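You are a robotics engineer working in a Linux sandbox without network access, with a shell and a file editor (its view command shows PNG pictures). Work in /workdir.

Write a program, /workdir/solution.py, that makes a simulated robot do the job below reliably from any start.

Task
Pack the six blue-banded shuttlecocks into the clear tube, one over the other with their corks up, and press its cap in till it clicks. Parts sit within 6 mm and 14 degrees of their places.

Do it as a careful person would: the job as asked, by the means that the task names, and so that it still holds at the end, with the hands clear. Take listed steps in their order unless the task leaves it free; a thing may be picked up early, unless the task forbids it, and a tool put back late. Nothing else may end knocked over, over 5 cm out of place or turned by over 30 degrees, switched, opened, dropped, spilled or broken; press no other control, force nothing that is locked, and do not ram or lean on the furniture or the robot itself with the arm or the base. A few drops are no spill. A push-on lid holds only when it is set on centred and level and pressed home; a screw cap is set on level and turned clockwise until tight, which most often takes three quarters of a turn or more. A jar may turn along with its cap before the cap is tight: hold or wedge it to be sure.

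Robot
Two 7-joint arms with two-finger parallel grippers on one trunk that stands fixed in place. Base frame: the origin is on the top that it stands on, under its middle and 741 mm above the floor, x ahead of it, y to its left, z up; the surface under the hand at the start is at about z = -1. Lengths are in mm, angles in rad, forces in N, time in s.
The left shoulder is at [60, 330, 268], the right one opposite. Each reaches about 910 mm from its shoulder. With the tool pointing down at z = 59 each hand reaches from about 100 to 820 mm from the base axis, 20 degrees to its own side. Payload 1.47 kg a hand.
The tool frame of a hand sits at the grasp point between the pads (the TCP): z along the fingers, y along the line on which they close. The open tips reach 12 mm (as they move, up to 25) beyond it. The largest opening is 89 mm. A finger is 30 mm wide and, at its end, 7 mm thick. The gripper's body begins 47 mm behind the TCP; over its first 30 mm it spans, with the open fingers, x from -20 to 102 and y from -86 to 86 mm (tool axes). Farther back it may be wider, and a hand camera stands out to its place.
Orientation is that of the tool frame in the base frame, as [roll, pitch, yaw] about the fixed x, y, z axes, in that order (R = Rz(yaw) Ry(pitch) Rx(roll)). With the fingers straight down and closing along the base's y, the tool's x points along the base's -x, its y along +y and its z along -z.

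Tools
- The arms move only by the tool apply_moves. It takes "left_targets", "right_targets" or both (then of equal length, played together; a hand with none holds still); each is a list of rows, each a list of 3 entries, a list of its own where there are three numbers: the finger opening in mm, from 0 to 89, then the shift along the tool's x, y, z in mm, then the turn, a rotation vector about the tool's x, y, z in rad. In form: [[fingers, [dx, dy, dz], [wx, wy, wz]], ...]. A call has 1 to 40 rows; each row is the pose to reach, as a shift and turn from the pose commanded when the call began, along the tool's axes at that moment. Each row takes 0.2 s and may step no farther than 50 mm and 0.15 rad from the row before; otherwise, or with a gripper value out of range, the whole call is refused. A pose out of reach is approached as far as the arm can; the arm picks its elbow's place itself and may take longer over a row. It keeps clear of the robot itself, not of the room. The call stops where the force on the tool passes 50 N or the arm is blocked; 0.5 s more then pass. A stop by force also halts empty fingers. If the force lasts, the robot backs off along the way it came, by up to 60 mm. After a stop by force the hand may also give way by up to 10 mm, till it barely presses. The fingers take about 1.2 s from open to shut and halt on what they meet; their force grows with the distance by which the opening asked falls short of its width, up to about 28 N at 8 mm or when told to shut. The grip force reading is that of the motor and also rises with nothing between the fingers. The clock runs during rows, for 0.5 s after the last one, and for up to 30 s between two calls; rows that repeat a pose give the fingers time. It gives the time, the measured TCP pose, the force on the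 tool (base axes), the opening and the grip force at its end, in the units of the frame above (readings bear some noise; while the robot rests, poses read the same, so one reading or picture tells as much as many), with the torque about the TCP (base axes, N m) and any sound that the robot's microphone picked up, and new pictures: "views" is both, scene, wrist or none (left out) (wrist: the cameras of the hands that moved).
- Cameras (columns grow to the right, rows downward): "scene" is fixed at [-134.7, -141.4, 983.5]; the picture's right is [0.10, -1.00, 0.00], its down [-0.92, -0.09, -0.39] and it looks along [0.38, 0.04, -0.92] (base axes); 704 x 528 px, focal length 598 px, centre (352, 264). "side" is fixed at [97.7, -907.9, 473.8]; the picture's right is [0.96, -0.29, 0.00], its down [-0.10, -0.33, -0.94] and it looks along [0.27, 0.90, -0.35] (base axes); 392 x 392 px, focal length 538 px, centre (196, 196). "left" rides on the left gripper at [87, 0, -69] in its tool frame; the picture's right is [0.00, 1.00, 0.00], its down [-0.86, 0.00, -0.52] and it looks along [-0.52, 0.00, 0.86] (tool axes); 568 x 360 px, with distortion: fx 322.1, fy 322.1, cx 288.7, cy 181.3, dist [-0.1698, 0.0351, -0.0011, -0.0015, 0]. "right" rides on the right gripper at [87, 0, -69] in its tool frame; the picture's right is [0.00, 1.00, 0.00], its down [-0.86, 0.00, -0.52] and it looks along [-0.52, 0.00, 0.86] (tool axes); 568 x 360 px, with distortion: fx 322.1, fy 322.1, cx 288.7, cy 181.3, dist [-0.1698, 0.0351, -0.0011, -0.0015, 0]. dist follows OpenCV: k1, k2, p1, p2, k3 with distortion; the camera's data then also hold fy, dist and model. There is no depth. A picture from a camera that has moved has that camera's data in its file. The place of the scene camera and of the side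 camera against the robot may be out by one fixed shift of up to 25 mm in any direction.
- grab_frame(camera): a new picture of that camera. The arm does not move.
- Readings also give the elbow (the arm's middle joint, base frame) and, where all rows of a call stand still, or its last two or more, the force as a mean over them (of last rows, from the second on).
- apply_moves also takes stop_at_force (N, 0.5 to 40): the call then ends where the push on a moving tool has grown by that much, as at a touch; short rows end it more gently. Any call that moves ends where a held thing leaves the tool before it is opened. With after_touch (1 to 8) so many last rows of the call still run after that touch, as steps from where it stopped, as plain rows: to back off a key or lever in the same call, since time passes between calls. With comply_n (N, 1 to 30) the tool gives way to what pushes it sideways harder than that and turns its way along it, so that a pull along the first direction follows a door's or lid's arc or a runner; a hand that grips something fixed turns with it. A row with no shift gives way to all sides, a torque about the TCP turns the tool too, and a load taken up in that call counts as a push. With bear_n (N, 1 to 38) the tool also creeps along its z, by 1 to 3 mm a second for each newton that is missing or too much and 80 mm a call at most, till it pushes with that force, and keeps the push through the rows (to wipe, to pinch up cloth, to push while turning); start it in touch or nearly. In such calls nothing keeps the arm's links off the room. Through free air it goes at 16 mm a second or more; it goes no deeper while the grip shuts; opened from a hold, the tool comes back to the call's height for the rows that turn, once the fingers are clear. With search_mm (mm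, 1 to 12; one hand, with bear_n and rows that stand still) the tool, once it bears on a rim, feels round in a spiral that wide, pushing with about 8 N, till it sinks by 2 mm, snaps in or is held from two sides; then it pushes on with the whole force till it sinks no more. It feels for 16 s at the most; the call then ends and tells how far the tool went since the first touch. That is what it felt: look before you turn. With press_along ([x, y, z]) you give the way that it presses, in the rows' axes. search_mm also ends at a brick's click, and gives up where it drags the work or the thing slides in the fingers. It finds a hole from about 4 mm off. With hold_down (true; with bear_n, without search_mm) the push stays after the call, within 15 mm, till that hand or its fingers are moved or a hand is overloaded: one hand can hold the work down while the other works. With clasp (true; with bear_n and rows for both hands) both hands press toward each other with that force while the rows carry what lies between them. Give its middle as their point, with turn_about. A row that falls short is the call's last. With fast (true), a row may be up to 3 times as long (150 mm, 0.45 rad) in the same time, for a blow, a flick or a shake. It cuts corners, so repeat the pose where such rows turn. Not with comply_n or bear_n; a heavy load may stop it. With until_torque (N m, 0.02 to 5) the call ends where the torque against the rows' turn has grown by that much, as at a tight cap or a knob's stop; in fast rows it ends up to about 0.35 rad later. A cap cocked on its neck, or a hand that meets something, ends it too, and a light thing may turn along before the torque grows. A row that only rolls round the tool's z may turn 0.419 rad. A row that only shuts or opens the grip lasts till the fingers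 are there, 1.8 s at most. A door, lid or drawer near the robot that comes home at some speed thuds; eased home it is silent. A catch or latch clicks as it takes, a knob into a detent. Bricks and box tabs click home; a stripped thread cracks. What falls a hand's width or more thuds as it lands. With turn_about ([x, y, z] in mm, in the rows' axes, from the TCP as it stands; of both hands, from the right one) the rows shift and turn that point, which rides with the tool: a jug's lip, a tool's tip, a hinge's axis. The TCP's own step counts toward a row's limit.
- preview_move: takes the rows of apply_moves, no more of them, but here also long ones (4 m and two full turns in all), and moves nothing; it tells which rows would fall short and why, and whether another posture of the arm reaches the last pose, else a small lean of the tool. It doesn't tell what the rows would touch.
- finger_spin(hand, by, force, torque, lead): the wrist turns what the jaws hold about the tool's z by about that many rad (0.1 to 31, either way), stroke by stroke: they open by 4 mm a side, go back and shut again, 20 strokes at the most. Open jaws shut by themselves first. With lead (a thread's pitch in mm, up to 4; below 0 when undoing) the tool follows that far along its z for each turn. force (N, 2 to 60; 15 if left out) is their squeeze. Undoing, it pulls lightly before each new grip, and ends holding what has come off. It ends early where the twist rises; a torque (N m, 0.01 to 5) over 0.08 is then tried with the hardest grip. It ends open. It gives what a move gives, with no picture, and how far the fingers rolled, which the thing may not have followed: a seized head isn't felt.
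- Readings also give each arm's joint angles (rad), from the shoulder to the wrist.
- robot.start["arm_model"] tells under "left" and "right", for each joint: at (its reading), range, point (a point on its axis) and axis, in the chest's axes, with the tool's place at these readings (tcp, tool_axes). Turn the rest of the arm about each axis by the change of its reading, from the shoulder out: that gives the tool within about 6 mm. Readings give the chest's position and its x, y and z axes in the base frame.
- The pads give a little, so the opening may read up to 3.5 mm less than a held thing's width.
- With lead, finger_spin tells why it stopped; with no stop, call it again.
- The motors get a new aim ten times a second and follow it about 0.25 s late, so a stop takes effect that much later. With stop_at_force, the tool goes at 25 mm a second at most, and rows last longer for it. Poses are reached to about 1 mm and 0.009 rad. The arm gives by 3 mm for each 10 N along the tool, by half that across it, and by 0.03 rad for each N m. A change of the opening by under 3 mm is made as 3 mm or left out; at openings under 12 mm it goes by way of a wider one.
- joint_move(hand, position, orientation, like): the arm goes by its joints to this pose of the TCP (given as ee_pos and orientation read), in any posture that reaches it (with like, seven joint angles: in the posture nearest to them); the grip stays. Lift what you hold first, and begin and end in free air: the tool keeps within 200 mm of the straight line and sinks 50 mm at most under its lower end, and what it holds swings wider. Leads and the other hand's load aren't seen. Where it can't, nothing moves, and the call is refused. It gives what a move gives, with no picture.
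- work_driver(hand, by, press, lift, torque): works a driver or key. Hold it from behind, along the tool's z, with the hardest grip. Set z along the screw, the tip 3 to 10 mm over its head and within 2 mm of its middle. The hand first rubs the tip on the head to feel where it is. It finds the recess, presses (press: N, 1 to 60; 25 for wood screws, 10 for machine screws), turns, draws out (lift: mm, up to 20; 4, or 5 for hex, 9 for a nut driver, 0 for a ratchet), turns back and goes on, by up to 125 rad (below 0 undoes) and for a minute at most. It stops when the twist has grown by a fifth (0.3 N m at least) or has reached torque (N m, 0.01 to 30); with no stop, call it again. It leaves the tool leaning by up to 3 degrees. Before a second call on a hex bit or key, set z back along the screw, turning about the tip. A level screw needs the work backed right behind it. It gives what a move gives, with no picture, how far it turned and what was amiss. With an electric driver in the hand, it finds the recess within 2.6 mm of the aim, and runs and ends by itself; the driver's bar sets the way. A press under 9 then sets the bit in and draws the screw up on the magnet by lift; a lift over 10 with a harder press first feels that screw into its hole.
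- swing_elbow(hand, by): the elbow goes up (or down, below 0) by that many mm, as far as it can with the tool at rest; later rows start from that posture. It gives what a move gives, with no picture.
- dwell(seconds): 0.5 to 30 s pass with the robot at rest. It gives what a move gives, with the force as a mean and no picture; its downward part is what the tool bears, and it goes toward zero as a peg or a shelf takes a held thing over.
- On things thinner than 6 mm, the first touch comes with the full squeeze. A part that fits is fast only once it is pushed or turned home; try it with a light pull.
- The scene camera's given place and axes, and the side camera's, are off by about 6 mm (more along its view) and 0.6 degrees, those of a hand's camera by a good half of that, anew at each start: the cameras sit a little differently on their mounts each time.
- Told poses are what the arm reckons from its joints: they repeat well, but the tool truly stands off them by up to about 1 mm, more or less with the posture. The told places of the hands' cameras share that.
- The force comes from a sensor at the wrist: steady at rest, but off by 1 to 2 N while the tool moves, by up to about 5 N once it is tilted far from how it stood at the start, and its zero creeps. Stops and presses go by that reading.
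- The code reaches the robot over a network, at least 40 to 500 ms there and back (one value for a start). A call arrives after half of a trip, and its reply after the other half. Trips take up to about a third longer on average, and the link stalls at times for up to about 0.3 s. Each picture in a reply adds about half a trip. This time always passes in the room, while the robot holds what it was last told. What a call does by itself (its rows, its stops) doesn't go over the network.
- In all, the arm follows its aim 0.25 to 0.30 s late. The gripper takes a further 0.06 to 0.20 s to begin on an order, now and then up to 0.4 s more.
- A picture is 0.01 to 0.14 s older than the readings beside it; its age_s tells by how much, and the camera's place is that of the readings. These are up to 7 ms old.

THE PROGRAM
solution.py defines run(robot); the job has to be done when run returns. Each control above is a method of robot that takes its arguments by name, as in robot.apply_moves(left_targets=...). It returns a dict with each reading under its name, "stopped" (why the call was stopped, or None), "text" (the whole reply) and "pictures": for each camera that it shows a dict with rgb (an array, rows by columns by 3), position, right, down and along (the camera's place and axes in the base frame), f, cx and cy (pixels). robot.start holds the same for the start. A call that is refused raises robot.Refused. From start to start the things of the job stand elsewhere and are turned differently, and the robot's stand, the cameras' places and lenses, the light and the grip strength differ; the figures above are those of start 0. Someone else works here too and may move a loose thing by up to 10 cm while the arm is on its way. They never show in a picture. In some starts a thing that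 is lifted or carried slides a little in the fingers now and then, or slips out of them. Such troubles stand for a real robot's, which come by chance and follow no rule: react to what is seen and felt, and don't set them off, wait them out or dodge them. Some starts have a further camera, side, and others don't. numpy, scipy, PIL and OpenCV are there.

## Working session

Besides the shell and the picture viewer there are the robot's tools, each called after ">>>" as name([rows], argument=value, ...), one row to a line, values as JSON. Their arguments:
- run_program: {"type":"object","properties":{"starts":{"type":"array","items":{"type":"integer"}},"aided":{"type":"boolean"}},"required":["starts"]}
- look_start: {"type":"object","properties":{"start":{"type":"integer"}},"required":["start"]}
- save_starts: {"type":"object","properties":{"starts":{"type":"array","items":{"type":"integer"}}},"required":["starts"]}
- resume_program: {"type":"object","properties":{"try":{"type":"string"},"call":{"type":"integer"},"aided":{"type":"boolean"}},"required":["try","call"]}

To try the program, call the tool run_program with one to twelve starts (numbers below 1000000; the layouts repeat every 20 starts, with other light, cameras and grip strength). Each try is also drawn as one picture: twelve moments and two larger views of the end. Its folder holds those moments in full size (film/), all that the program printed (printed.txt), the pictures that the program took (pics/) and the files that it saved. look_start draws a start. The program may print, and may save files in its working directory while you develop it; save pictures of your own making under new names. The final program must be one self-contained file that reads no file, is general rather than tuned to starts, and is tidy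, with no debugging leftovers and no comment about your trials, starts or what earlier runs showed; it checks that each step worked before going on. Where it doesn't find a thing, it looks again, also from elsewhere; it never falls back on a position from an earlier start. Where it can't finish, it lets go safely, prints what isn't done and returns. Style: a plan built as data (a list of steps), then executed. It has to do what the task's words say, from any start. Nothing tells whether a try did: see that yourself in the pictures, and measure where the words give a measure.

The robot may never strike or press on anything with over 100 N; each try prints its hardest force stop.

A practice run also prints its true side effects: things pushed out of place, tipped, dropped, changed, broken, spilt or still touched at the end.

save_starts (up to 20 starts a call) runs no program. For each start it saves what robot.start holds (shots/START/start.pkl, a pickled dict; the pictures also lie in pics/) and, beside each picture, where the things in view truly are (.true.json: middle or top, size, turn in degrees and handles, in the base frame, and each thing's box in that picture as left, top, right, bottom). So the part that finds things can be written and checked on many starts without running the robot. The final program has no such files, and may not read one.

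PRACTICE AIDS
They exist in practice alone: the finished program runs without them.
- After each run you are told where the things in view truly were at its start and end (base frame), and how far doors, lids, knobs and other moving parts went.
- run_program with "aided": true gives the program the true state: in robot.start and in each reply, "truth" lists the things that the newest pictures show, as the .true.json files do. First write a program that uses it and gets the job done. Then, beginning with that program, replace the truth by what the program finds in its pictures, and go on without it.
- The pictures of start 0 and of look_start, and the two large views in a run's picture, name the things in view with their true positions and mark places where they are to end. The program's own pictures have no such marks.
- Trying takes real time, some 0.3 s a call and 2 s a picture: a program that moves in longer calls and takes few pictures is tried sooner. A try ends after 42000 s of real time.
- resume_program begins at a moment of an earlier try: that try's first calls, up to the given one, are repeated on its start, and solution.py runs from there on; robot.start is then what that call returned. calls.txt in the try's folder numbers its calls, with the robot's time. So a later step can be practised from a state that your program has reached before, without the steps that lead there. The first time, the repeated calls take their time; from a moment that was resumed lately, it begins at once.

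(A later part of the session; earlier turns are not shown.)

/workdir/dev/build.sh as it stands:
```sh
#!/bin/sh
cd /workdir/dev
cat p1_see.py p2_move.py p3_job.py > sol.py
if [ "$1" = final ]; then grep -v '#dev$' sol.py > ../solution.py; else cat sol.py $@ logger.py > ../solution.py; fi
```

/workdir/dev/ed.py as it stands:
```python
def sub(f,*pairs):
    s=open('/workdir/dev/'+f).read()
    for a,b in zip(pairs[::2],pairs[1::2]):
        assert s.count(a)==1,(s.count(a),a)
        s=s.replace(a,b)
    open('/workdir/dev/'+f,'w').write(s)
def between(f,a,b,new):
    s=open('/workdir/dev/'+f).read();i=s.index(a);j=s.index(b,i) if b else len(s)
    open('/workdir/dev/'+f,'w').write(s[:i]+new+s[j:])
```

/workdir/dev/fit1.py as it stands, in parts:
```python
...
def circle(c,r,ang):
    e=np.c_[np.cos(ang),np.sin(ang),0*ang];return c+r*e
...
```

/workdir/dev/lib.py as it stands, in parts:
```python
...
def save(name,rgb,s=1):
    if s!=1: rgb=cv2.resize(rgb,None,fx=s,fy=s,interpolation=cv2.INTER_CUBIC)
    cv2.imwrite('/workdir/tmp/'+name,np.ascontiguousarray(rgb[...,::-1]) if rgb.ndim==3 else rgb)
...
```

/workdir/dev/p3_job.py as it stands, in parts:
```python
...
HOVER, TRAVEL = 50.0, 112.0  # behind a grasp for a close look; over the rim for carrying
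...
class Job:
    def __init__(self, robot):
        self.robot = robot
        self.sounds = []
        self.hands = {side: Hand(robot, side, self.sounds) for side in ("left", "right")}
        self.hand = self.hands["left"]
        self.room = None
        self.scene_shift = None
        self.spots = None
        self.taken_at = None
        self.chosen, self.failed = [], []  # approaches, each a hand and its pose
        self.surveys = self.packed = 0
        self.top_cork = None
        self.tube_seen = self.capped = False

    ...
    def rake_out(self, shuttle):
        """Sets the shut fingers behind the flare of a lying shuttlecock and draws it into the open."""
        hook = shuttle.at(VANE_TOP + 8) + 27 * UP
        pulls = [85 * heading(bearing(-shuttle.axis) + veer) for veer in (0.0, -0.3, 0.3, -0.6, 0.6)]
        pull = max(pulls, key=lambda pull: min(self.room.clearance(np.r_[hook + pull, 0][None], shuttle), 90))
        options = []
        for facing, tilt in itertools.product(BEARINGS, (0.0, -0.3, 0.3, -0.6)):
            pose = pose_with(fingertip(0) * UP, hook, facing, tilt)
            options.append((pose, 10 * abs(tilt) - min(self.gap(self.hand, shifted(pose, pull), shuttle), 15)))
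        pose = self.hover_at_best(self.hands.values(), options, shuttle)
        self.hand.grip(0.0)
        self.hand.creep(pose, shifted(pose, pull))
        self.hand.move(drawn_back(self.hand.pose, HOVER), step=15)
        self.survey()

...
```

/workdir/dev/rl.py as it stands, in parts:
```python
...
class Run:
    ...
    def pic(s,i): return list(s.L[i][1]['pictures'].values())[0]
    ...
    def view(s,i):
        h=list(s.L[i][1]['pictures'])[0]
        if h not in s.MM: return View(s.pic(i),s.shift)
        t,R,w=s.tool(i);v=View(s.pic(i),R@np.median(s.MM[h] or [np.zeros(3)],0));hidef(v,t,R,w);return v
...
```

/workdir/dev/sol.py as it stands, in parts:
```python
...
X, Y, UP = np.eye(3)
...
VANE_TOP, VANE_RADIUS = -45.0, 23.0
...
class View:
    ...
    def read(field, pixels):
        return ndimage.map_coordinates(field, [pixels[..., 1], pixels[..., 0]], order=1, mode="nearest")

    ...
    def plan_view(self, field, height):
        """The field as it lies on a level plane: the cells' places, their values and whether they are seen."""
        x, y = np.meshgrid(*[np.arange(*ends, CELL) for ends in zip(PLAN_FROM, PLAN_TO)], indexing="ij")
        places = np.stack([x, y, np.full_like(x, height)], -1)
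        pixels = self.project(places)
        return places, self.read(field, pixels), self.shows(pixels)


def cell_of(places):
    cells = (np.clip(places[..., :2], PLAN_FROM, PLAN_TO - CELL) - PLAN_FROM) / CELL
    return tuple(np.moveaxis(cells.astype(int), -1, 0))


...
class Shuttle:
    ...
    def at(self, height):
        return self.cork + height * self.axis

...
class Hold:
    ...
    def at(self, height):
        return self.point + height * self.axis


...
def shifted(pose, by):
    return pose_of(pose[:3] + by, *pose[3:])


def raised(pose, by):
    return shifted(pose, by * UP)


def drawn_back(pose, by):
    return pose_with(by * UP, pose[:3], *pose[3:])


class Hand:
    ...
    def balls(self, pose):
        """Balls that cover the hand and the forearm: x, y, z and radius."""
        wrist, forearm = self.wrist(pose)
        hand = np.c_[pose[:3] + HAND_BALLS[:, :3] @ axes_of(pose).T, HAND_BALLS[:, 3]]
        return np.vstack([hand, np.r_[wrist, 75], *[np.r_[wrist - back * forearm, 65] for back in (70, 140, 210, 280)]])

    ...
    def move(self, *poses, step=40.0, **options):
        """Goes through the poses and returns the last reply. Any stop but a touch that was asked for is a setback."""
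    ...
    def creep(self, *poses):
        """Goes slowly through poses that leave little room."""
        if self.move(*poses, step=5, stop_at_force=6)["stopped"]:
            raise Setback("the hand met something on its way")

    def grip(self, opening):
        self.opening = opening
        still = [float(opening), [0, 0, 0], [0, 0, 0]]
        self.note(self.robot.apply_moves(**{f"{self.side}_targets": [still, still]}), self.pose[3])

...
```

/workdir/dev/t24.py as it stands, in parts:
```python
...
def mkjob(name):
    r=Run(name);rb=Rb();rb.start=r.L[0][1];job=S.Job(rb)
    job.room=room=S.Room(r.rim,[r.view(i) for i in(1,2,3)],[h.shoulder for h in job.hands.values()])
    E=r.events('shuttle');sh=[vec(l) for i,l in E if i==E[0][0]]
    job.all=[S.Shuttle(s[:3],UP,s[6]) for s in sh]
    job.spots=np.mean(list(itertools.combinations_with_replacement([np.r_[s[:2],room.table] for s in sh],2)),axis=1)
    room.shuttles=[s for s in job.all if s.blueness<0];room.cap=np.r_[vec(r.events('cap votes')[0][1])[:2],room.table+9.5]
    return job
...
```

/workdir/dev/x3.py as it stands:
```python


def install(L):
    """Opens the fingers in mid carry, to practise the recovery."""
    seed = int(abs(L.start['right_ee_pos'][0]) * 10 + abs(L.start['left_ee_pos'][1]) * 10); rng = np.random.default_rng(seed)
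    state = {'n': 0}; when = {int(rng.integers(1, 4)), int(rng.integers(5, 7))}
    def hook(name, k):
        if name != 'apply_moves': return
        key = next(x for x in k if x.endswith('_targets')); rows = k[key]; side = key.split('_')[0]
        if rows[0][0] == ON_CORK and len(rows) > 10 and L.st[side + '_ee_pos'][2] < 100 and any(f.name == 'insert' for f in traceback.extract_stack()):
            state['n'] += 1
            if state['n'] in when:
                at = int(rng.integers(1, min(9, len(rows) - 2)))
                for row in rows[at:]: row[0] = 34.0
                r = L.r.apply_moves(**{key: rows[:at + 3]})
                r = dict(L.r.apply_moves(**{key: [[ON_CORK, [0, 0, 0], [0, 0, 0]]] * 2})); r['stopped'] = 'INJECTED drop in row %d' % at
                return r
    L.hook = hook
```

```bash
cd /workdir/runs && for s in 22 23 24 25 27 31; do echo "=== $s"; grep -B6 "^pack.*\(met some\|out of\)" 028_start$s/full.txt | grep -v " pic " | head -22 | cut -c1-150; done; grep -c leant 028*/full.txt
```

```text
=== 22
      chose right [319.6 -22.6  65.8] [1.05, -0.3, 0.0] 1017 of 30 gap 12 roll 0.1
   # 160 334.5 rake_out/hover_at_best r [327.9, -9.7, 339.1] f1.04 t-0.30 F [-0.2, -0.2, -0.2] w 44.4 q [ 1.   0.1 -0.1  1.6 -0.   1.8 -0.1] 
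   # 161 339.9 hover_at_best/creep r [326.9, -9.3, 221.5] f1.04 t-0.30 F [-0.4, -0.2, -0.3] w 44.4 q [ 1.   0.1 -0.1  1.9 -0.   1.4 -0.1] 
   # 162 345.2 hover_at_best/creep r [327.4, -10.1, 113.6] f1.04 t-0.30 F [-0.3, 0.0, -0.1] w 44.4 q [ 1.   0.2 -0.1  2.1 -0.   1.1 -0.1] 
   # 163 347.1 rake_out/grip r [327.3, -10.2, 113.5] f1.04 t-0.30 F [-0.4, -0.1, -0.3] w 0.0 q [ 1.   0.2 -0.1  2.1 -0.   1.1 -0.1] 
   # 164 350.0 rake_out/creep r [319.6, -20.7, 70.6] f1.05 t-0.30 F [-0.5, 0.1, 0.6] w 0.0 q [ 1.   0.2 -0.1  2.2 -0.   1.  -0.1] ['TOUCH']
pack shuttlecock 6: the hand met something on its way
--
      chose right [319.6 -20.6  65.8] [1.05, -0.3, 0.0] 998 of 36 gap 11 roll 0.1
   # 180 386.2 rake_out/hover_at_best r [328.0, -8.3, 338.1] f1.04 t-0.30 F [-0.4, -0.2, 0.0] w 44.9 q [ 1.   0.1 -0.1  1.6 -0.   1.8 -0.1] 
   # 181 391.5 hover_at_best/creep r [327.0, -7.8, 223.4] f1.04 t-0.30 F [-0.2, 0.0, 0.0] w 44.9 q [ 1.   0.1 -0.1  1.9 -0.   1.4 -0.1] 
   # 182 396.7 hover_at_best/creep r [326.5, -6.9, 113.6] f1.05 t-0.29 F [-0.2, -0.1, -0.3] w 44.9 q [ 1.1  0.2 -0.2  2.1 -0.   1.1 -0.2] 
   # 183 398.4 rake_out/grip r [326.5, -6.9, 113.7] f1.05 t-0.29 F [-0.2, 0.0, -0.2] w 0.0 q [ 1.1  0.2 -0.2  2.1 -0.   1.1 -0.2] 
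   # 184 401.8 rake_out/creep r [320.7, -20.0, 68.7] f1.05 t-0.30 F [-0.4, 0.6, 2.4] w 0.0 q [ 1.1  0.3 -0.2  2.2 -0.   1.  -0.2] ['TOUCH']
pack shuttlecock 6: the hand met something on its way
--
      shuttle [ 398.  -132.    64.6] [0. 0. 1.] 0.03 0.43
   # 199 437.7 use/park r [330.7, -516.7, 417.6] f-0.61 t0.00 F [-0.3, 0.1, -0.2] w 45.2 q [ 0.4 -0.6 -0.6  1.9 -0.3  1.7  0.4] 
      chose left [317.6 -20.6  65.8] [1.05, -0.3, 0.0] 998 of 45 gap 14 roll 1.4
   # 201 443.9 rake_out/hover_at_best l [326.2, -7.8, 113.3] f1.05 t-0.30 F [0.5, 0.1, 0.0] w 45.2 q [0.2 0.  0.6 2.4 0.5 0.7 1.5] 
   # 202 445.8 rake_out/grip l [326.3, -7.7, 113.3] f1.05 t-0.30 F [0.5, 0.2, -0.1] w 0.0 q [0.2 0.  0.6 2.4 0.5 0.7 1.5] 
   # 203 448.7 rake_out/creep l [318.8, -20.0, 67.2] f1.05 t-0.30 F [-0.3, 1.8, 3.6] w 0.0 q [0.3 0.2 0.6 2.4 0.4 0.5 1.5] ['TOUCH']
=== 23
      top [  1.2   1.2 -44. ] 0.88
== pack shuttlecock 6
      chose right [419.1  57.7  63.8] [0.26, -0.3, 0.0] 1032 of 28 gap 22 roll 0.4
   # 187 471.6 rake_out/hover_at_best r [433.5, 61.1, 110.9] f0.26 t-0.30 F [1.5, 0.9, -0.6] w 45.2 q [ 0.3  0.7  0.6  1.6 -0.2  1.3  0.7] 
   # 188 473.8 rake_out/grip r [433.6, 61.1, 111.3] f0.26 t-0.30 F [1.2, 0.8, -0.5] w 0.0 q [ 0.3  0.7  0.6  1.6 -0.2  1.3  0.7] 
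   # 189 477.1 rake_out/creep r [420.7, 58.4, 67.3] f0.26 t-0.30 F [1.4, 0.2, 0.2] w 0.0 q [ 0.3  0.7  0.6  1.7 -0.2  1.2  0.7] ['TOUCH']
pack shuttlecock 6: the hand met something on its way
--
      shuttle [402.   22.    3.4] [-0.3 -0.9 -0.3] 0.87 1.23
   # 204 524.3 use/park r [334.9, -516.5, 417.6] f-0.60 t0.00 F [-0.2, 0.3, -0.1] w 44.9 q [-0.6 -0.4 -0.   1.9 -0.   1.7  0. ] 
      chose left [424.9  60.2  60.6] [0.26, -0.6, 0.0] 1015 of 32 gap 25 roll 0.5
   # 206 532.0 rake_out/hover_at_best l [452.0, 67.4, 102.0] f0.26 t-0.59 F [-2.4, 0.2, 3.2] w 44.9 q [0.2 0.5 0.2 1.7 0.3 1.4 0.6] 
   # 207 534.2 rake_out/grip l [451.9, 67.2, 102.3] f0.26 t-0.59 F [-2.8, 0.1, 1.9] w 0.0 q [0.2 0.5 0.2 1.7 0.3 1.4 0.6] 
   # 208 535.8 rake_out/creep l [449.1, 66.5, 98.1] f0.26 t-0.59 F [-1.4, 0.6, 1.6] w 0.0 q [0.2 0.5 0.2 1.8 0.3 1.3 0.6] ['TOUCH']
pack shuttlecock 6: the hand met something on its way
--
      shuttle [412.   20.    3.4] [-0.  -1.  -0.3] 1.04 1.59
      shuttle [332.  156.   62.6] [0. 0. 1.] -0.16 1.24
      chose right [419.1  57.7  63.8] [0.26, -0.3, 0.0] 1012 of 28 gap 22 roll 0.4
   # 223 576.2 rake_out/hover_at_best r [432.9, 62.5, 111.2] f0.27 t-0.30 F [0.9, 0.9, -0.4] w 44.9 q [ 0.1  0.7  0.8  1.6 -0.4  1.3  0.8] 
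   # 224 578.4 rake_out/grip r [432.7, 62.7, 111.2] f0.27 t-0.30 F [1.1, 0.8, -0.5] w 0.0 q [ 0.1  0.7  0.8  1.6 -0.4  1.3  0.8] 
   # 225 582.0 rake_out/creep r [419.9, 58.2, 65.1] f0.26 t-0.30 F [1.5, 0.6, -0.7] w 0.0 q [ 0.1  0.8  0.8  1.7 -0.4  1.2  0.8] ['TOUCH']
=== 24
      top [  0.   -1.2 -50. ] 0.95
== pack shuttlecock 6
      chose right [325.1   1.3  69.6] [1.83, -0.3, 0.0] 1029 of 41 gap 19 roll 0.6
   # 207 464.4 rake_out/hover_at_best r [321.5, 16.1, 117.6] f1.83 t-0.30 F [0.3, -0.1, 0.0] w 45.0 q [ 0.4  0.2  0.6  2.1 -0.4  1.1 -0.6] 
   # 208 466.1 rake_out/grip r [321.6, 16.1, 117.8] f1.83 t-0.30 F [0.0, -0.1, -0.2] w 0.0 q [ 0.4  0.2  0.6  2.1 -0.4  1.1 -0.6] 
   # 209 470.4 rake_out/creep r [308.9, 0.8, 72.8] f1.84 t-0.30 F [0.9, 0.0, 1.5] w 0.0 q [ 0.5  0.3  0.6  2.2 -0.4  1.  -0.5] ['TOUCH']
pack shuttlecock 6: the hand met something on its way
--
      shuttle [ 346.  -314.    68.4] [0. 0. 1.] -0.2 1.41
      shuttle [430.  -78.   68.4] [0. 0. 1.] 0.06 0.45
      chose right [319.1  -2.7  69.6] [1.83, -0.3, 0.0] 1011 of 41 gap 21 roll 0.6
   # 225 510.1 rake_out/hover_at_best r [315.0, 11.0, 116.7] f1.83 t-0.30 F [0.0, -0.1, 0.2] w 45.3 q [ 0.5  0.2  0.5  2.2 -0.3  1.1 -0.6] 
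   # 226 512.1 rake_out/grip r [315.0, 10.9, 116.8] f1.83 t-0.30 F [0.1, 0.0, 0.0] w 0.0 q [ 0.5  0.2  0.5  2.2 -0.3  1.1 -0.6] 
   # 227 516.6 rake_out/creep r [292.1, 2.9, 73.2] f1.84 t-0.30 F [0.6, 0.2, 1.3] w 0.0 q [ 0.5  0.2  0.5  2.3 -0.4  0.9 -0.5] ['TOUCH']
pack shuttlecock 6: the hand met something on its way
=== 25
      shuttle [ 232.  -366.    63.7] [0. 0. 1.] -0.21 1.03
      shuttle [ 382.  -172.    63.7] [0. 0. 1.] 0.06 0.47
      chose right [379.6  29.7  64.9] [2.09, -0.3, 0.0] 1026 of 79 gap 16 roll 0.9
   # 250 507.9 rake_out/hover_at_best r [372.1, 42.5, 112.6] f2.10 t-0.30 F [1.1, -0.2, 0.6] w 45.1 q [ 0.3  0.4  0.7  2.  -0.6  1.1 -0.7] 
   # 251 509.7 rake_out/grip r [372.1, 42.4, 112.6] f2.10 t-0.30 F [1.2, -0.2, 0.7] w 0.0 q [ 0.3  0.4  0.7  2.  -0.6  1.1 -0.7] 
   # 252 515.0 rake_out/creep r [390.1, 80.7, 67.1] f2.10 t-0.30 F [-0.7, -0.6, 4.2] w 0.0 q [ 0.4  0.6  0.6  1.8 -0.7  1.1 -0.7] ['TOUCH']
pack shuttlecock 6: the hand met something on its way
--
      chose right [402.5  27.3  66. ] [4.97, 0.0, 0.0] 1009 of 73 gap 10 roll 2.1
   # 268 552.0 rake_out/hover_at_best r [402.5, 27.7, 337.5] f-1.31 t0.00 F [0.3, -0.2, 0.1] w 44.8 q [-1.1 -0.6  1.5  1.6  0.6  1.6  1.7] 
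   # 269 557.2 hover_at_best/creep r [402.5, 27.0, 225.0] f-1.31 t0.00 F [0.7, -0.2, 0.3] w 44.8 q [-1.  -0.7  1.6  1.9  0.7  1.3  1.6] 
   # 270 562.4 hover_at_best/creep r [401.6, 27.3, 116.3] f-1.31 t-0.00 F [0.5, -0.3, 0.2] w 44.8 q [-1.1 -0.7  1.8  2.   0.8  1.1  1.5] 
   # 271 564.0 rake_out/grip r [401.5, 27.2, 116.2] f-1.31 t-0.00 F [0.5, -0.2, 0.3] w 0.0 q [-1.1 -0.7  1.8  2.   0.8  1.1  1.5] 
   # 272 567.9 rake_out/creep r [412.9, 37.9, 66.2] f-1.30 t-0.00 F [0.9, -0.3, -0.1] w 0.0 q [-1.3 -0.8  1.9  2.   0.9  1.   1.5] ['TOUCH']
pack shuttlecock 6: the hand met something on its way
--
      fit [ 234.  -365.8   63.7] [2.  0.2 0. ] [0.0, 1.0, -0.4]
   # 290 609.7 use/park r [332.5, -516.5, 418.3] f-0.60 t-0.00 F [0.3, -0.3, 0.5] w 44.8 q [-1.  -0.5  0.3  1.9  0.1  1.7 -0.1] 
      chose left [410.5  39.3  66. ] [4.71, 0.0, 0.0] 1014 of 117 gap 20 roll 0.9
   # 292 615.8 rake_out/hover_at_best l [411.7, 40.2, 115.1] f-1.57 t-0.01 F [-0.3, -0.5, -0.1] w 45.1 q [ 0.4  0.1  0.2  2.3 -0.   0.8 -0.8] 
   # 293 617.5 rake_out/grip l [411.9, 40.6, 115.2] f-1.57 t-0.01 F [-0.3, -0.7, -0.3] w 0.0 q [ 0.4  0.1  0.2  2.3 -0.   0.8 -0.8] 
   # 294 621.5 rake_out/creep l [424.7, 53.2, 65.8] f-1.57 t0.00 F [-0.7, -0.3, -0.4] w 0.0 q [ 0.4  0.2  0.2  2.3 -0.1  0.6 -0.9] ['TOUCH']
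=== 27
== pack shuttlecock 6
   # 189 402.7 use/park l [332.9, 515.3, 420.4] f0.60 t0.00 F [0.0, -0.3, 0.0] w 45.2 q [-0.1 -0.5 -0.4  1.9 -0.2  1.7  0.2] 
      chose right [ 254.7 -357.3   63.8] [0.0, -0.3, 0.0] 1019 of 26 gap 26 roll 0.1
   # 191 406.6 rake_out/hover_at_best r [269.3, -357.9, 111.0] f-0.00 t-0.30 F [0.5, -0.3, -0.3] w 44.8 q [ 0.1 -0.5 -0.2  2.8 -0.1  1.1 -0. ] 
   # 192 408.4 rake_out/grip r [269.4, -357.9, 111.0] f-0.00 t-0.30 F [0.3, -0.3, 0.0] w 0.0 q [ 0.1 -0.5 -0.2  2.8 -0.1  1.1 -0. ] 
   # 193 411.4 rake_out/creep r [255.8, -356.8, 66.1] f-0.00 t-0.30 F [-0.2, 0.7, 3.1] w 0.0 q [ 0.1 -0.4 -0.2  2.9 -0.1  0.9 -0. ] ['TOUCH']
pack shuttlecock 6: the hand met something on its way
--
      shuttle [ 222.  -330.     3.4] [-0.7  0.7 -0.3] 0.6 1.52
      shuttle [ 186.  -360.    62.6] [0. 0. 1.] -0.24 0.61
      chose right [ 254.7 -355.3   63.8] [0.0, -0.3, 0.0] 1017 of 25 gap 26 roll 0.1
   # 209 446.1 rake_out/hover_at_best r [268.7, -354.8, 112.0] f-0.00 t-0.30 F [0.2, -0.2, 0.0] w 44.5 q [ 0.2 -0.5 -0.3  2.8 -0.2  1.1  0. ] 
   # 210 448.1 rake_out/grip r [268.6, -354.8, 111.9] f-0.00 t-0.30 F [0.2, -0.2, 0.0] w 0.0 q [ 0.2 -0.5 -0.3  2.8 -0.2  1.1  0. ] 
   # 211 451.6 rake_out/creep r [258.1, -356.9, 64.1] f0.00 t-0.30 F [0.2, -0.3, 0.1] w 0.0 q [ 0.2 -0.4 -0.3  2.9 -0.2  0.9  0. ] ['TOUCH']
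pack shuttlecock 6: the hand met something on its way
--
      shuttle [ 222.  -340.     3.4] [-0.7  0.7 -0.3] 0.49 1.12
      shuttle [ 186.  -360.    62.6] [0. 0. 1.] -0.13 0.57
      chose right [ 254.7 -365.3   63.8] [0.0, -0.3, 0.0] 997 of 30 gap 25 roll 0.1
   # 227 486.0 rake_out/hover_at_best r [270.5, -364.9, 110.8] f0.00 t-0.30 F [0.4, -0.1, 0.1] w 45.2 q [ 0.2 -0.5 -0.4  2.8 -0.2  1.1  0.1] 
   # 228 487.8 rake_out/grip r [270.6, -364.8, 110.8] f0.00 t-0.30 F [0.3, -0.1, 0.3] w 0.0 q [ 0.2 -0.5 -0.4  2.8 -0.2  1.1  0.1] 
   # 229 490.8 rake_out/creep r [256.4, -365.7, 65.8] f0.00 t-0.29 F [0.7, 1.0, 3.0] w 0.0 q [ 0.2 -0.4 -0.4  2.9 -0.2  0.9  0. ] ['TOUCH']
=== 31
      chose right [231.6  80.8  23.1] [-1.05, 0.6, -0.0] 1022 of 34 gap 36 roll 2.7
   # 179 367.4 pick_shuttle/hover_at_best r [223.7, 95.7, 337.4] f0.08 t0.00 F [0.4, -0.5, 0.3] w 44.9 q [ 0.4 -0.1  0.8  1.8  0.1  1.4  1.1] 
   # 180 373.9 pick_shuttle/hover_at_best r [217.0, 105.1, 64.2] f-1.05 t0.60 F [0.5, 0.0, 0.3] w 44.9 q [ 1.5  0.6 -0.2  1.8 -0.3  1.3  2.6] 
      fit [245.2  78.4   5.6] [8.7 6.1 0. ] [2.19, 1.0, 0.52]
   # 182 375.1 take/creep r [218.2, 104.6, 63.5] f-1.04 t0.60 F [0.1, -0.2, 0.2] w 44.9 q [ 1.5  0.6 -0.2  1.8 -0.3  1.3  2.6] ['right hand out of rea
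pack shuttlecock 6: a pose is out of reach
028_start21/full.txt:0
028_start22/full.txt:0
028_start23/full.txt:0
028_start24/full.txt:0
028_start25/full.txt:0
028_start27/full.txt:0
028_start30/full.txt:0
028_start31/full.txt:0
```

```bash
cd /workdir/dev && python - <<'P'
from ed import *
sub('p3_job.py','''        self.hand.grip(0.0)
        self.hand.creep(pose, shifted(pose, pull))
        self.hand.move(drawn_back(self.hand.pose, HOVER), step=15)
''','''        hand = self.hand
        hand.grip(0.0)
        hand.creep(drawn_back(pose, 25))
        if hand.move(pose, step=2, stop_at_force=2)["stopped"]:
            hand.move(raised(hand.pose, 2))
        hand.move(shifted(hand.pose, pull + 4 * UP), step=5, stop_at_force=6)
        hand.move(drawn_back(hand.pose, HOVER), step=15)
''','''hook = shuttle.at(VANE_TOP + 8) + 27 * UP''','''hook = shuttle.at(VANE_TOP + 12) + 25 * UP''')
P
./build.sh x3.py; grep "# 182" ../runs/028_start31/full.txt | cut -c100-400;  grep -B3 "is not where" ../runs/028_start2[45]/full.txt | cut -c1-170
```

```text
6 -0.2  1.8 -0.3  1.3  2.6] ['right hand out of reach, approached as far as the arm can: row 1 (row 1: the arm would meet the other arm; short by 3.0 mm and 0.017 rad)']
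../runs/028_start24/full.txt-   # 143 308.2 pick_shuttle/hover_at_best r [262.5, 94.1, 70.5] f2.09 t-0.50 F [0.3, 0.0, -0.1] w 45.3 q [ 0.7  0.6  0.7  1.9 -0.7  1.3 -0.4]
../runs/028_start24/full.txt-   # 144 pic 39 pack_next/pick_shuttle ['right']
../runs/028_start24/full.txt-      fit [283.5  53.5   9.2] [  9.5 -18.5   0. ] [-1.02, -0.03, 0.0]
../runs/028_start24/full.txt:pack shuttlecock 5: a shuttlecock is not where it was
--
../runs/028_start25/full.txt-   # 233 470.3 hover_at_best/creep r [311.7, -234.6, 111.0] f-1.83 t-0.70 F [-0.1, -0.2, -1.2] w 45.1 q [-0.7 -0.7  0.6  3.   1.3  1.2  0.8] 
../runs/028_start25/full.txt-   # 234 pic 48 pack_next/pick_shuttle ['right']
../runs/028_start25/full.txt-      fit [ 319.1 -214.6   63.7] [ -2.9 -18.6   0. ] [0.0, 0.01, -0.0]
../runs/028_start25/full.txt:pack shuttlecock 6: a shuttlecock is not where it was
```

>>> run_program(starts=[22,23,24,25,27,32,34,35], aided=true)

```text
start 22: the program ran to its end; ended at 719 s after 339 calls; force stops 0; side effects: none; picture: runs/029_start22/film.png
truly, at the start (base frame, mm): 
truly, at the end (base frame, mm): blue-banded shuttlecock middle [348.0, -112.0, 73.0], turned -173.0 degrees; blue-banded shuttlecock middle [348.0, -111.0, 173.0], turned 136.0 degrees; blue-banded shuttlecock middle [348.0, -111.0, 148.0], turned 27.0 degrees; blue-banded shuttlecock middle [347.0, -112.0, 98.0], turned 149.0 degrees; blue-banded shuttlecock middle [348.0, -112.0, 48.0], turned 177.0 degrees; blue-banded shuttlecock middle [347.0, -111.0, 123.0], turned -58.0 degrees; blue tube cap middle [347.0, -112.0, 234.0], turned 135.0 degrees; leaflet middle [513.0, 456.0, 126.0], turned -85.0 degrees; bare shuttlecock head middle [275.0, 433.0, 47.0], turned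 -85.0 degrees; green-banded shuttlecock middle [283.0, -344.0, 36.0], turned 150.0 degrees; flight feather middle [306.0, 329.0, 31.0], turned 5.0 degrees; flight feather middle [245.0, 323.0, 31.0], turned 5.0 degrees; flight feather middle [308.0, 297.0, 31.0], turned 5.0 degrees
pack shuttlecock 2: INJECTED drop in row 1
pack shuttlecock 5: INJECTED drop in row 6
pack shuttlecock 6: a shuttlecock is not where it was
pack shuttlecock 6: the fingers did not shut on it as they should
Done: the shuttlecocks are packed and the cap has clicked home.

start 23: the program ran to its end; ended at 716 s after 289 calls; force stops 1, the hardest at 50 N; side effects: none; picture: runs/029_start23/film.png
truly, at the start (base frame, mm): 
truly, at the end (base frame, mm): blue-banded shuttlecock middle [342.0, 28.0, 72.0], turned -59.0 degrees; blue-banded shuttlecock middle [539.0, 324.0, 13.0], turned -69.0 degrees; blue-banded shuttlecock middle [341.0, 28.0, 122.0], turned 13.0 degrees; blue-banded shuttlecock middle [342.0, 28.0, 47.0], turned 91.0 degrees; blue-banded shuttlecock middle [341.0, 29.0, 147.0], turned 22.0 degrees; blue-banded shuttlecock middle [342.0, 28.0, 97.0], turned -96.0 degrees; blue tube cap middle [146.0, 117.0, 6.0], turned -171.0 degrees; leaflet middle [479.0, 603.0, 125.0], turned -82.0 degrees; flight feather middle [278.0, 467.0, 29.0], turned 8.0 degrees; bare shuttlecock head middle [243.0, 569.0, 46.0], turned -82.0 degrees; flight feather middle [282.0, 435.0, 29.0], turned 8.0 degrees; flight feather middle [288.0, 403.0, 29.0], turned 8.0 degrees; flight feather middle [218.0, 457.0, 29.0], turned 8.0 degrees; flight feather middle [223.0, 425.0, 29.0], turned 8.0 degrees; flight feather middle [291.0, 371.0, 29.0], turned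 8.0 degrees; flight feather middle [228.0, 395.0, 29.0], turned 8.0 degrees
pack shuttlecock 1: INJECTED drop in row 6
pack shuttlecock 5: INJECTED drop in row 8
pack shuttlecock 5: the hand met something on its way
pack shuttlecock 5: the hand met something on its way
pack shuttlecock 5: stopped in row 30 (left hand): the force on the tool passed its limit at 50 N (the readings are from after the
pack shuttlecock 5: the stack does not grow
Not done: pack shuttlecock 5; pack shuttlecock 6; check the stack; straighten the stack; set the cap on the tube; press the cap in

start 24: the program ran to its end; ended at 504 s after 220 calls; force stops 0; side effects: none; picture: runs/029_start24/film.png
truly, at the start (base frame, mm): 
truly, at the end (base frame, mm): blue-banded shuttlecock middle [401.0, -188.0, 18.0], turned -77.0 degrees; blue-banded shuttlecock middle [376.0, -75.0, 126.0], turned -68.0 degrees; blue-banded shuttlecock middle [420.0, 214.0, 18.0], turned -83.0 degrees; blue-banded shuttlecock middle [376.0, -75.0, 77.0], turned 174.0 degrees; blue-banded shuttlecock middle [376.0, -76.0, 52.0], turned -95.0 degrees; blue-banded shuttlecock middle [377.0, -75.0, 101.0], turned -92.0 degrees; blue tube cap middle [129.0, -93.0, 11.0], turned -170.0 degrees; leaflet middle [451.0, 511.0, 130.0], turned -76.0 degrees; bare shuttlecock head middle [220.0, 452.0, 50.0], turned -76.0 degrees; flight feather middle [266.0, 354.0, 34.0], turned 14.0 degrees; green-banded shuttlecock middle [349.0, -319.0, 40.0], turned 158.0 degrees; flight feather middle [273.0, 323.0, 34.0], turned 14.0 degrees; flight feather middle [207.0, 338.0, 34.0], turned 14.0 degrees; flight feather middle [282.0, 292.0, 34.0], turned 14.0 degrees; flight feather middle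 [215.0, 307.0, 34.0], turned 14.0 degrees
pack shuttlecock 3: INJECTED drop in row 7
pack shuttlecock 4: INJECTED drop in row 2
pack shuttlecock 5: a shuttlecock is not where it was
pack shuttlecock 5: a shuttlecock is not where it was
pack shuttlecock 5: a shuttlecock is not where it was
pack shuttlecock 5: a shuttlecock is not where it was
pack shuttlecock 5: a shuttlecock is not where it was
Not done: pack shuttlecock 5; pack shuttlecock 6; check the stack; straighten the stack; set the cap on the tube; press the cap in

start 25: the program ran to its end; ended at 527 s after 266 calls; force stops 0; side effects: none; picture: runs/029_start25/film.png
truly, at the start (base frame, mm): 
truly, at the end (base frame, mm): blue-banded shuttlecock middle [342.0, -149.0, 147.0], turned -145.0 degrees; blue-banded shuttlecock middle [342.0, -150.0, 122.0], turned -64.0 degrees; blue-banded shuttlecock middle [342.0, -149.0, 97.0], turned -49.0 degrees; blue-banded shuttlecock middle [342.0, -148.0, 72.0], turned 23.0 degrees; blue-banded shuttlecock middle [342.0, -148.0, 47.0], turned -130.0 degrees; blue-banded shuttlecock middle [342.0, -149.0, 172.0], turned 16.0 degrees; blue tube cap middle [340.0, -149.0, 234.0], turned 68.0 degrees; bare shuttlecock head middle [368.0, 401.0, 46.0], turned -95.0 degrees; green-banded shuttlecock middle [236.0, -366.0, 35.0], turned 140.0 degrees; flight feather middle [318.0, 297.0, 30.0], turned -5.0 degrees; flight feather middle [379.0, 293.0, 30.0], turned -5.0 degrees
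pack shuttlecock 2: INJECTED drop in row 4
pack shuttlecock 4: INJECTED drop in row 1
Done: the shuttlecocks are packed and the cap has clicked home.

start 27: the program ran to its end; ended at 632 s after 302 calls; force stops 0; side effects: none; picture: runs/029_start27/film.png
truly, at the start (base frame, mm): 
truly, at the end (base frame, mm): blue-banded shuttlecock middle [271.0, -139.0, 71.0], turned -56.0 degrees; blue-banded shuttlecock middle [271.0, -139.0, 121.0], turned -72.0 degrees; blue-banded shuttlecock middle [270.0, -139.0, 96.0], turned 44.0 degrees; blue-banded shuttlecock middle [272.0, -140.0, 171.0], turned 39.0 degrees; blue-banded shuttlecock middle [271.0, -139.0, 46.0], turned -56.0 degrees; blue-banded shuttlecock middle [272.0, -139.0, 146.0], turned -91.0 degrees; blue tube cap middle [270.0, -139.0, 233.0], turned 86.0 degrees; leaflet middle [486.0, 413.0, 125.0], turned -90.0 degrees; bare shuttlecock head middle [247.0, 411.0, 45.0], turned -90.0 degrees; green-banded shuttlecock middle [186.0, -364.0, 34.0], turned 145.0 degrees; spoilt feather middle [466.0, -592.0, 8.0], turned -90.0 degrees; flight feather middle [268.0, 305.0, 29.0], turned 0.0 degrees; waste tray middle [499.0, -607.0, 19.0], turned -90.0 degrees
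pack shuttlecock 2: INJECTED drop in row 1
pack shuttlecock 5: INJECTED drop in row 1
Done: the shuttlecocks are packed and the cap has clicked home.

start 32: the program ran to its end; ended at 812 s after 324 calls; force stops 0; side effects: none; picture: runs/029_start32/film.png
truly, at the start (base frame, mm): 
truly, at the end (base frame, mm): blue-banded shuttlecock middle [297.0, -52.0, 47.0], turned -128.0 degrees; blue-banded shuttlecock middle [296.0, -51.0, 147.0], turned -103.0 degrees; blue-banded shuttlecock middle [296.0, -52.0, 122.0], turned 27.0 degrees; blue-banded shuttlecock middle [295.0, -52.0, 97.0], turned 89.0 degrees; blue-banded shuttlecock middle [296.0, -51.0, 72.0], turned -160.0 degrees; blue-banded shuttlecock middle [297.0, -52.0, 172.0], turned 140.0 degrees; blue tube cap middle [295.0, -52.0, 233.0], turned 53.0 degrees; bare shuttlecock head middle [332.0, 497.0, 46.0], turned -96.0 degrees; flight feather middle [341.0, 389.0, 29.0], turned -6.0 degrees; flight feather middle [280.0, 394.0, 29.0], turned -6.0 degrees; flight feather middle [337.0, 358.0, 29.0], turned -6.0 degrees; leaflet middle [569.0, 473.0, 125.0], turned -96.0 degrees; flight feather middle [277.0, 362.0, 29.0], turned -6.0 degrees; spoilt feather middle [441.0, -524.0, 9.0], turned -96.0 degrees; flight feather middle [335.0, 326.0, 29.0], turned -6.0 degrees; flight feather middle [275.0, 332.0, 29.0], turned -6.0 degrees
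pack shuttlecock 3: INJECTED drop in row 3
pack shuttlecock 5: INJECTED drop in row 3
pack shuttlecock 6: a shuttlecock is not where it was
pack shuttlecock 6: stopped in row 25 (right hand): the arm was blocked; the commanded pose is now the measured one
Done: the shuttlecocks are packed and the cap has clicked home.

start 34: the program ran to its end; ended at 931 s after 431 calls; force stops 0; side effects: none; picture: runs/029_start34/film.png
truly, at the start (base frame, mm): 
truly, at the end (base frame, mm): blue-banded shuttlecock middle [366.0, -49.0, 147.0], turned 177.0 degrees; blue-banded shuttlecock middle [365.0, -49.0, 97.0], turned -39.0 degrees; blue-banded shuttlecock middle [365.0, -49.0, 172.0], turned 3.0 degrees; blue-banded shuttlecock middle [365.0, -48.0, 72.0], turned 141.0 degrees; blue-banded shuttlecock middle [365.0, -48.0, 47.0], turned -84.0 degrees; blue-banded shuttlecock middle [366.0, -49.0, 122.0], turned -86.0 degrees; blue tube cap middle [366.0, -50.0, 233.0], turned 140.0 degrees; bare shuttlecock head middle [367.0, 501.0, 46.0], turned -92.0 degrees; flight feather middle [322.0, 395.0, 29.0], turned -2.0 degrees; flight feather middle [383.0, 393.0, 29.0], turned -2.0 degrees; flight feather middle [321.0, 363.0, 29.0], turned -2.0 degrees; flight feather middle [381.0, 361.0, 29.0], turned -2.0 degrees; flight feather middle [321.0, 332.0, 29.0], turned -2.0 degrees; flight feather middle [381.0, 329.0, 29.0], turned -2.0 degrees; leaflet middle [605.0, 492.0, 125.0], turned -92.0 degrees; flight feather middle [319.0, 299.0, 29.0], turned -2.0 degrees
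pack shuttlecock 3: INJECTED drop in row 4
pack shuttlecock 5: INJECTED drop in row 4
pack shuttlecock 5: a shuttlecock is not where it was
pack shuttlecock 6: a shuttlecock is not where it was
Done: the shuttlecocks are packed and the cap has clicked home.

start 35: the program ran to its end; ended at 777 s after 371 calls; force stops 0; side effects: none; picture: runs/029_start35/film.png
truly, at the start (base frame, mm): 
truly, at the end (base frame, mm): blue-banded shuttlecock middle [290.0, -76.0, 72.0], turned -46.0 degrees; blue-banded shuttlecock middle [290.0, -75.0, 97.0], turned -78.0 degrees; blue-banded shuttlecock middle [291.0, -76.0, 172.0], turned -136.0 degrees; blue-banded shuttlecock middle [290.0, -76.0, 147.0], turned 47.0 degrees; blue-banded shuttlecock middle [290.0, -76.0, 47.0], turned -169.0 degrees; blue-banded shuttlecock middle [289.0, -75.0, 122.0], turned -83.0 degrees; blue tube cap middle [290.0, -76.0, 233.0], turned 54.0 degrees; bare shuttlecock head middle [334.0, 472.0, 46.0], turned -97.0 degrees; flight feather middle [342.0, 364.0, 30.0], turned -7.0 degrees; flight feather middle [281.0, 370.0, 30.0], turned -7.0 degrees; spoilt feather middle [428.0, -551.0, 9.0], turned -97.0 degrees; flight feather middle [337.0, 333.0, 30.0], turned -7.0 degrees; flight feather middle [277.0, 338.0, 30.0], turned -7.0 degrees; spoilt feather middle [452.0, -558.0, 9.0], turned -94.0 degrees; waste tray middle [459.0, -570.0, 20.0], turned -97.0 degrees; spoilt feather middle [469.0, -564.0, 9.0], turned -97.0 degrees
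pack shuttlecock 3: INJECTED drop in row 4
pack shuttlecock 5: INJECTED drop in row 1
pack shuttlecock 5: a shuttlecock is not where it was
pack shuttlecock 5: a shuttlecock is not where it was
pack shuttlecock 6: stopped in row 27 (left hand): the arm was blocked (hand on something outside); the commanded pose is now the 
Done: the shuttlecocks are packed and the cap has clicked home.
```

```bash
cd /workdir/runs && for s in 23 24 32 35; do echo "=== $s"; grep -v " pic \|      top\|      cap\|shuttle \[" 029_start$s/full.txt | grep -B3 "^pack.*: [^I]" | cut -c1-260; done; grep -c leant 029*/full.txt
```

```text
=== 23
   # 142 349.8 pick_shuttle/hover_at_best r [494.9, -20.3, 68.4] f0.23 t-0.01 F [-0.2, 0.4, 0.1] w 44.9 q [ 0.2  0.4  0.4  2.  -0.1  0.7  0.4] 
      fit [486.3 -16.2   3.5] [-1.7 -2.2  0. ] [0.26, 1.0, 0.49]
   # 144 352.9 take/creep r [494.0, -22.5, 54.7] f0.22 t0.01 F [0.1, 0.5, -0.3] w 44.9 q [ 0.2  0.5  0.4  2.  -0.1  0.6  0.4] ['TOUCH']
pack shuttlecock 5: the hand met something on its way
--
   # 160 398.6 pick_shuttle/hover_at_best r [494.2, -22.3, 67.8] f0.22 t-0.01 F [-0.1, 0.4, -0.2] w 44.9 q [ 0.1  0.4  0.5  2.  -0.1  0.7  0.4] 
      fit [486.1 -16.5   3.5] [-1.9 -2.5  0. ] [0.26, 1.0, 0.49]
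   # 162 402.1 take/creep r [492.6, -21.4, 46.8] f0.21 t0.00 F [0.1, 0.3, -0.4] w 44.9 q [ 0.1  0.5  0.5  2.  -0.1  0.6  0.4] ['TOUCH']
pack shuttlecock 5: the hand met something on its way
--
   # 177 447.1 use/park r [332.7, -515.6, 419.7] f-0.60 t0.01 F [0.0, 0.3, -0.1] w 44.9 q [-0.5 -0.5 -0.   1.9 -0.   1.7  0. ] 
      chose left [494.  -12.4  19.8] [0.26, -0.25, -0.0] 972 of 17 gap 42 roll 0.7
   # 179 454.5 pick_shuttle/hover_at_best l [505.8, -12.7, 100.6] f0.26 t-0.23 F [-1.0, 0.2, 0.0] w 45.2 q [0.4 0.6 0.2 1.6 0.1 1.1 0.8] ['stops so far: 1, the hardest at 50 N', 'stopped in row 30 (left hand): the force on the tool passed its limit at 50 N (th
pack shuttlecock 5: stopped in row 30 (left hand): the force on the tool passed its limit at 50 N (the readings are from after the stop); the commanded pose is now the measured one
--
   # 280 702.5 release/lift_and_inspect r [340.4, 28.0, 281.8] f0.90 t0.00 F [0.0, 0.4, 0.3] w 32.0 q [ 0.2 -0.1  0.7  2.   0.1  1.2 -0.1] ['stops so far: 1, the hardest at 50 N']
   # 281 704.3 inspect_tube/look_into_tube r [332.5, -40.0, 300.7] f0.91 t0.35 F [-1.1, 0.7, 0.4] w 44.9 q [ 0.3 -0.6  0.4  2.4  0.4  1.  -0.4] ['stops so far: 1, the hardest at 50 N']
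   # 283 706.6 inspect_tube/look_into_tube r [277.9, 4.2, 299.3] f0.90 t0.35 F [-1.3, 0.8, 0.2] w 44.9 q [ 0.3 -0.7  0.6  2.4  0.4  1.  -0.2] ['stops so far: 1, the hardest at 50 N']
pack shuttlecock 5: the stack does not grow
=== 24
      chose right [ 371.5 -183.4   29.8] [-0.14, -0.49, 0.16] 980 of 9 gap 15 roll 0.1
   # 138 298.2 pick_shuttle/hover_at_best r [393.4, -194.2, 72.3] f-0.22 t-0.50 F [-0.3, -1.0, 0.6] w 45.3 q [ 0.2  0.2 -0.   2.3  0.4  1.1  0.1] 
      fit [ 374.3 -179.7    9.1] [4.3 0.3 0. ] [2.79, -0.04, 0.0]
pack shuttlecock 5: a shuttlecock is not where it was
--
   # 156 341.4 hover_at_best/creep r [393.1, -190.9, 202.7] f-0.22 t-0.49 F [0.2, -0.9, 1.0] w 45.3 q [ 0.2 -0.  -0.   2.1  0.3  1.4  0.3] 
   # 157 347.6 hover_at_best/creep r [392.9, -190.4, 73.8] f-0.22 t-0.50 F [0.0, -0.7, 1.3] w 45.3 q [ 0.2  0.2 -0.   2.3  0.4  1.1  0.2] 
      fit [ 371.  -179.2    9.1] [ 1.  -3.2  0. ] [2.82, 0.29, 0.03]
pack shuttlecock 5: a shuttlecock is not where it was
--
   # 175 390.0 hover_at_best/creep r [393.7, -190.8, 203.2] f-0.22 t-0.49 F [-0.1, -1.3, 0.8] w 45.3 q [ 0.2 -0.  -0.   2.1  0.3  1.4  0.3] 
   # 176 396.2 hover_at_best/creep r [393.5, -191.0, 73.0] f-0.22 t-0.49 F [0.1, -1.0, 1.0] w 45.3 q [ 0.2  0.2 -0.   2.3  0.4  1.1  0.2] 
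      fit [ 375.  -179.5    9.1] [ 5.  -3.5  0. ] [2.8, 0.07, 0.0]
pack shuttlecock 5: a shuttlecock is not where it was
--
   # 194 440.7 hover_at_best/creep r [393.1, -190.9, 202.8] f-0.23 t-0.49 F [0.1, -1.0, 1.0] w 45.3 q [ 0.2 -0.  -0.   2.1  0.3  1.4  0.3] 
   # 195 446.9 hover_at_best/creep r [393.0, -191.2, 73.2] f-0.23 t-0.49 F [0.0, -0.9, 1.0] w 45.3 q [ 0.2  0.2 -0.   2.3  0.4  1.1  0.2] 
      fit [ 372.7 -180.5    9.1] [ 2.7 -4.5  0. ] [2.84, -0.05, 0.0]
pack shuttlecock 5: a shuttlecock is not where it was
--
   # 213 490.1 hover_at_best/creep r [394.5, -190.5, 204.8] f-0.22 t-0.49 F [-0.1, -0.7, 0.7] w 45.3 q [ 0.3 -0.  -0.1  2.1  0.3  1.5  0.3] 
   # 214 496.5 hover_at_best/creep r [393.0, -191.0, 73.2] f-0.22 t-0.49 F [-0.2, -0.7, 1.0] w 45.3 q [ 0.3  0.2 -0.1  2.3  0.4  1.1  0.1] 
      fit [ 374.5 -181.2    9.1] [ 4.5 -5.2  0. ] [2.88, 0.02, 0.0]
pack shuttlecock 5: a shuttlecock is not where it was
=== 32
      chose right [ 344.2 -401.    24.5] [1.95, -0.49, 0.16] 986 of 14 gap 24 roll 1.0
   # 160 388.1 pick_shuttle/hover_at_best r [342.8, -377.1, 68.6] f1.87 t-0.49 F [0.3, 0.1, 0.7] w 45.2 q [ 1.  -0.3 -0.9  2.8 -1.   0.9 -1. ] 
      fit [ 338.3 -405.     3.8] [-3.7 -1.   0. ] [-1.3, 0.06, 0.0]
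pack shuttlecock 6: a shuttlecock is not where it was
--
      chose right [ 304.2 -239.3   77.8] [6.02, -1.0, 0.0] 1024 of 52 gap 27 roll 0.2
   # 210 517.4 set_down/hover_at_best r [330.6, -266.0, 336.9] f0.76 t-0.00 F [0.2, 0.0, 0.4] w 26.5 q [ 0.7 -0.7 -0.3  2.3 -0.2  1.5 -0.3] 
   # 211 523.2 set_down/hover_at_best r [348.5, -249.2, 158.5] f-0.26 t-0.98 F [-0.3, 0.4, 0.9] w 26.5 q [ 0.4  0.3 -0.4  2.   0.3  1.8  0.1] ['the right wrist leant on something, up to 13 N', 'stops so far: 1', 'stopped in row 25 (right hand): the arm was blo
pack shuttlecock 6: stopped in row 25 (right hand): the arm was blocked; the commanded pose is now the measured one
=== 35
      chose right [  -5.4 -192.3   25.4] [0.41, -0.49, -0.16] 976 of 4 gap 13 roll 0.7
   # 138 274.0 pick_shuttle/hover_at_best r [12.4, -175.4, 69.5] f0.48 t-0.49 F [-0.2, 0.1, -0.2] w 44.9 q [ 0.7 -0.7  0.9  3.   0.8  1.3  0.4] 
      fit [  -7.9 -197.2    4.7] [-1.9 -1.2  0. ] [-2.63, 0.33, 0.0]
pack shuttlecock 5: a shuttlecock is not where it was
--
   # 170 342.2 pick_shuttle/hover_at_best r [284.8, -250.8, 337.7] f0.97 t-0.22 F [-0.3, -0.1, -0.3] w 44.9 q [ 0.8 -0.7 -0.2  2.3 -0.2  1.7 -0.4] 
   # 171 347.4 pick_shuttle/hover_at_best r [283.6, -251.1, 67.3] f-0.79 t-0.50 F [-0.7, -0.1, 0.0] w 44.9 q [ 0.3 -0.2 -0.3  2.8  0.4  0.9  0.6] 
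      fit [ 269.2 -232.9    6.2] [2.  0.4 0. ] [2.4, 0.56, 0.07]
pack shuttlecock 5: a shuttlecock is not where it was
--
      chose left [439.1 138.6  78.3] [0.52, -1.0, 0.0] 1023 of 28 gap 68 roll 0.4
   # 255 532.1 set_down/hover_at_best l [477.4, 159.5, 338.1] f-0.90 t-0.00 F [-0.1, 0.7, -0.7] w 26.7 q [ 0.3 -0.1  0.1  1.8  0.   1.4 -0.5] 
   # 256 538.0 set_down/hover_at_best l [477.2, 159.3, 166.0] f0.52 t-1.00 F [0.0, 0.7, 0.1] w 26.7 q [ 0.1  0.6 -0.   1.5  0.5  1.9  0.5] ['the left wrist leant on something, up to 26 N', 'stops so far: 1', 'stopped in row 27 (left hand): the arm was blocked 
pack shuttlecock 6: stopped in row 27 (left hand): the arm was blocked (hand on something outside); the commanded pose is now the measured one
029_start22/full.txt:0
029_start23/full.txt:0
029_start24/full.txt:0
029_start25/full.txt:0
029_start27/full.txt:0
029_start32/full.txt:1
029_start34/full.txt:0
029_start35/full.txt:1
```

```bash
cd /workdir/dev && cat > t29.py <<'P'
from t24 import *
out=[]
for n,side,p in (('029_start23','left',[505.8,-12.7,90,.26,-.25,0]),('029_start32','right',[348.5,-249,158,-.26,-1,0]),('029_start35','left',[477,159,166,.52,-1,0]),('027_start26','right',[538.9,93.3,45.5,-.66,0,.14])):
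    job=mkjob(n);r=Run(n);room=job.room;row=[]
    for i in (1,3):
        v=r.view(i);rgb=np.asarray(r.pic(i)['rgb'],np.float32)
        im=np.stack([v.plan_view(rgb[...,c],room.table)[1]*v.plan_view(rgb[...,c],room.table)[2] for c in range(3)],-1).astype(np.uint8).copy()
        im[np.abs(room.open_table)<2.5]=(255,0,0)
        for b in job.hands[side].balls(np.array(p))[[7,8,9,11,12]]:
            c=S.cell_of(b);cv2.circle(im,(int(c[1]),int(c[0])),int(b[3]/2),(0,255,0),1)
        row.append(im[::-1,::-1][:230])
    out.append(np.hstack(row))
Image.fromarray(np.vstack(out)).save('../tmp/a.png')
P
python -c "
from PIL import Image
exec(open('t29.py').read())"
```

```text
(no output)
```

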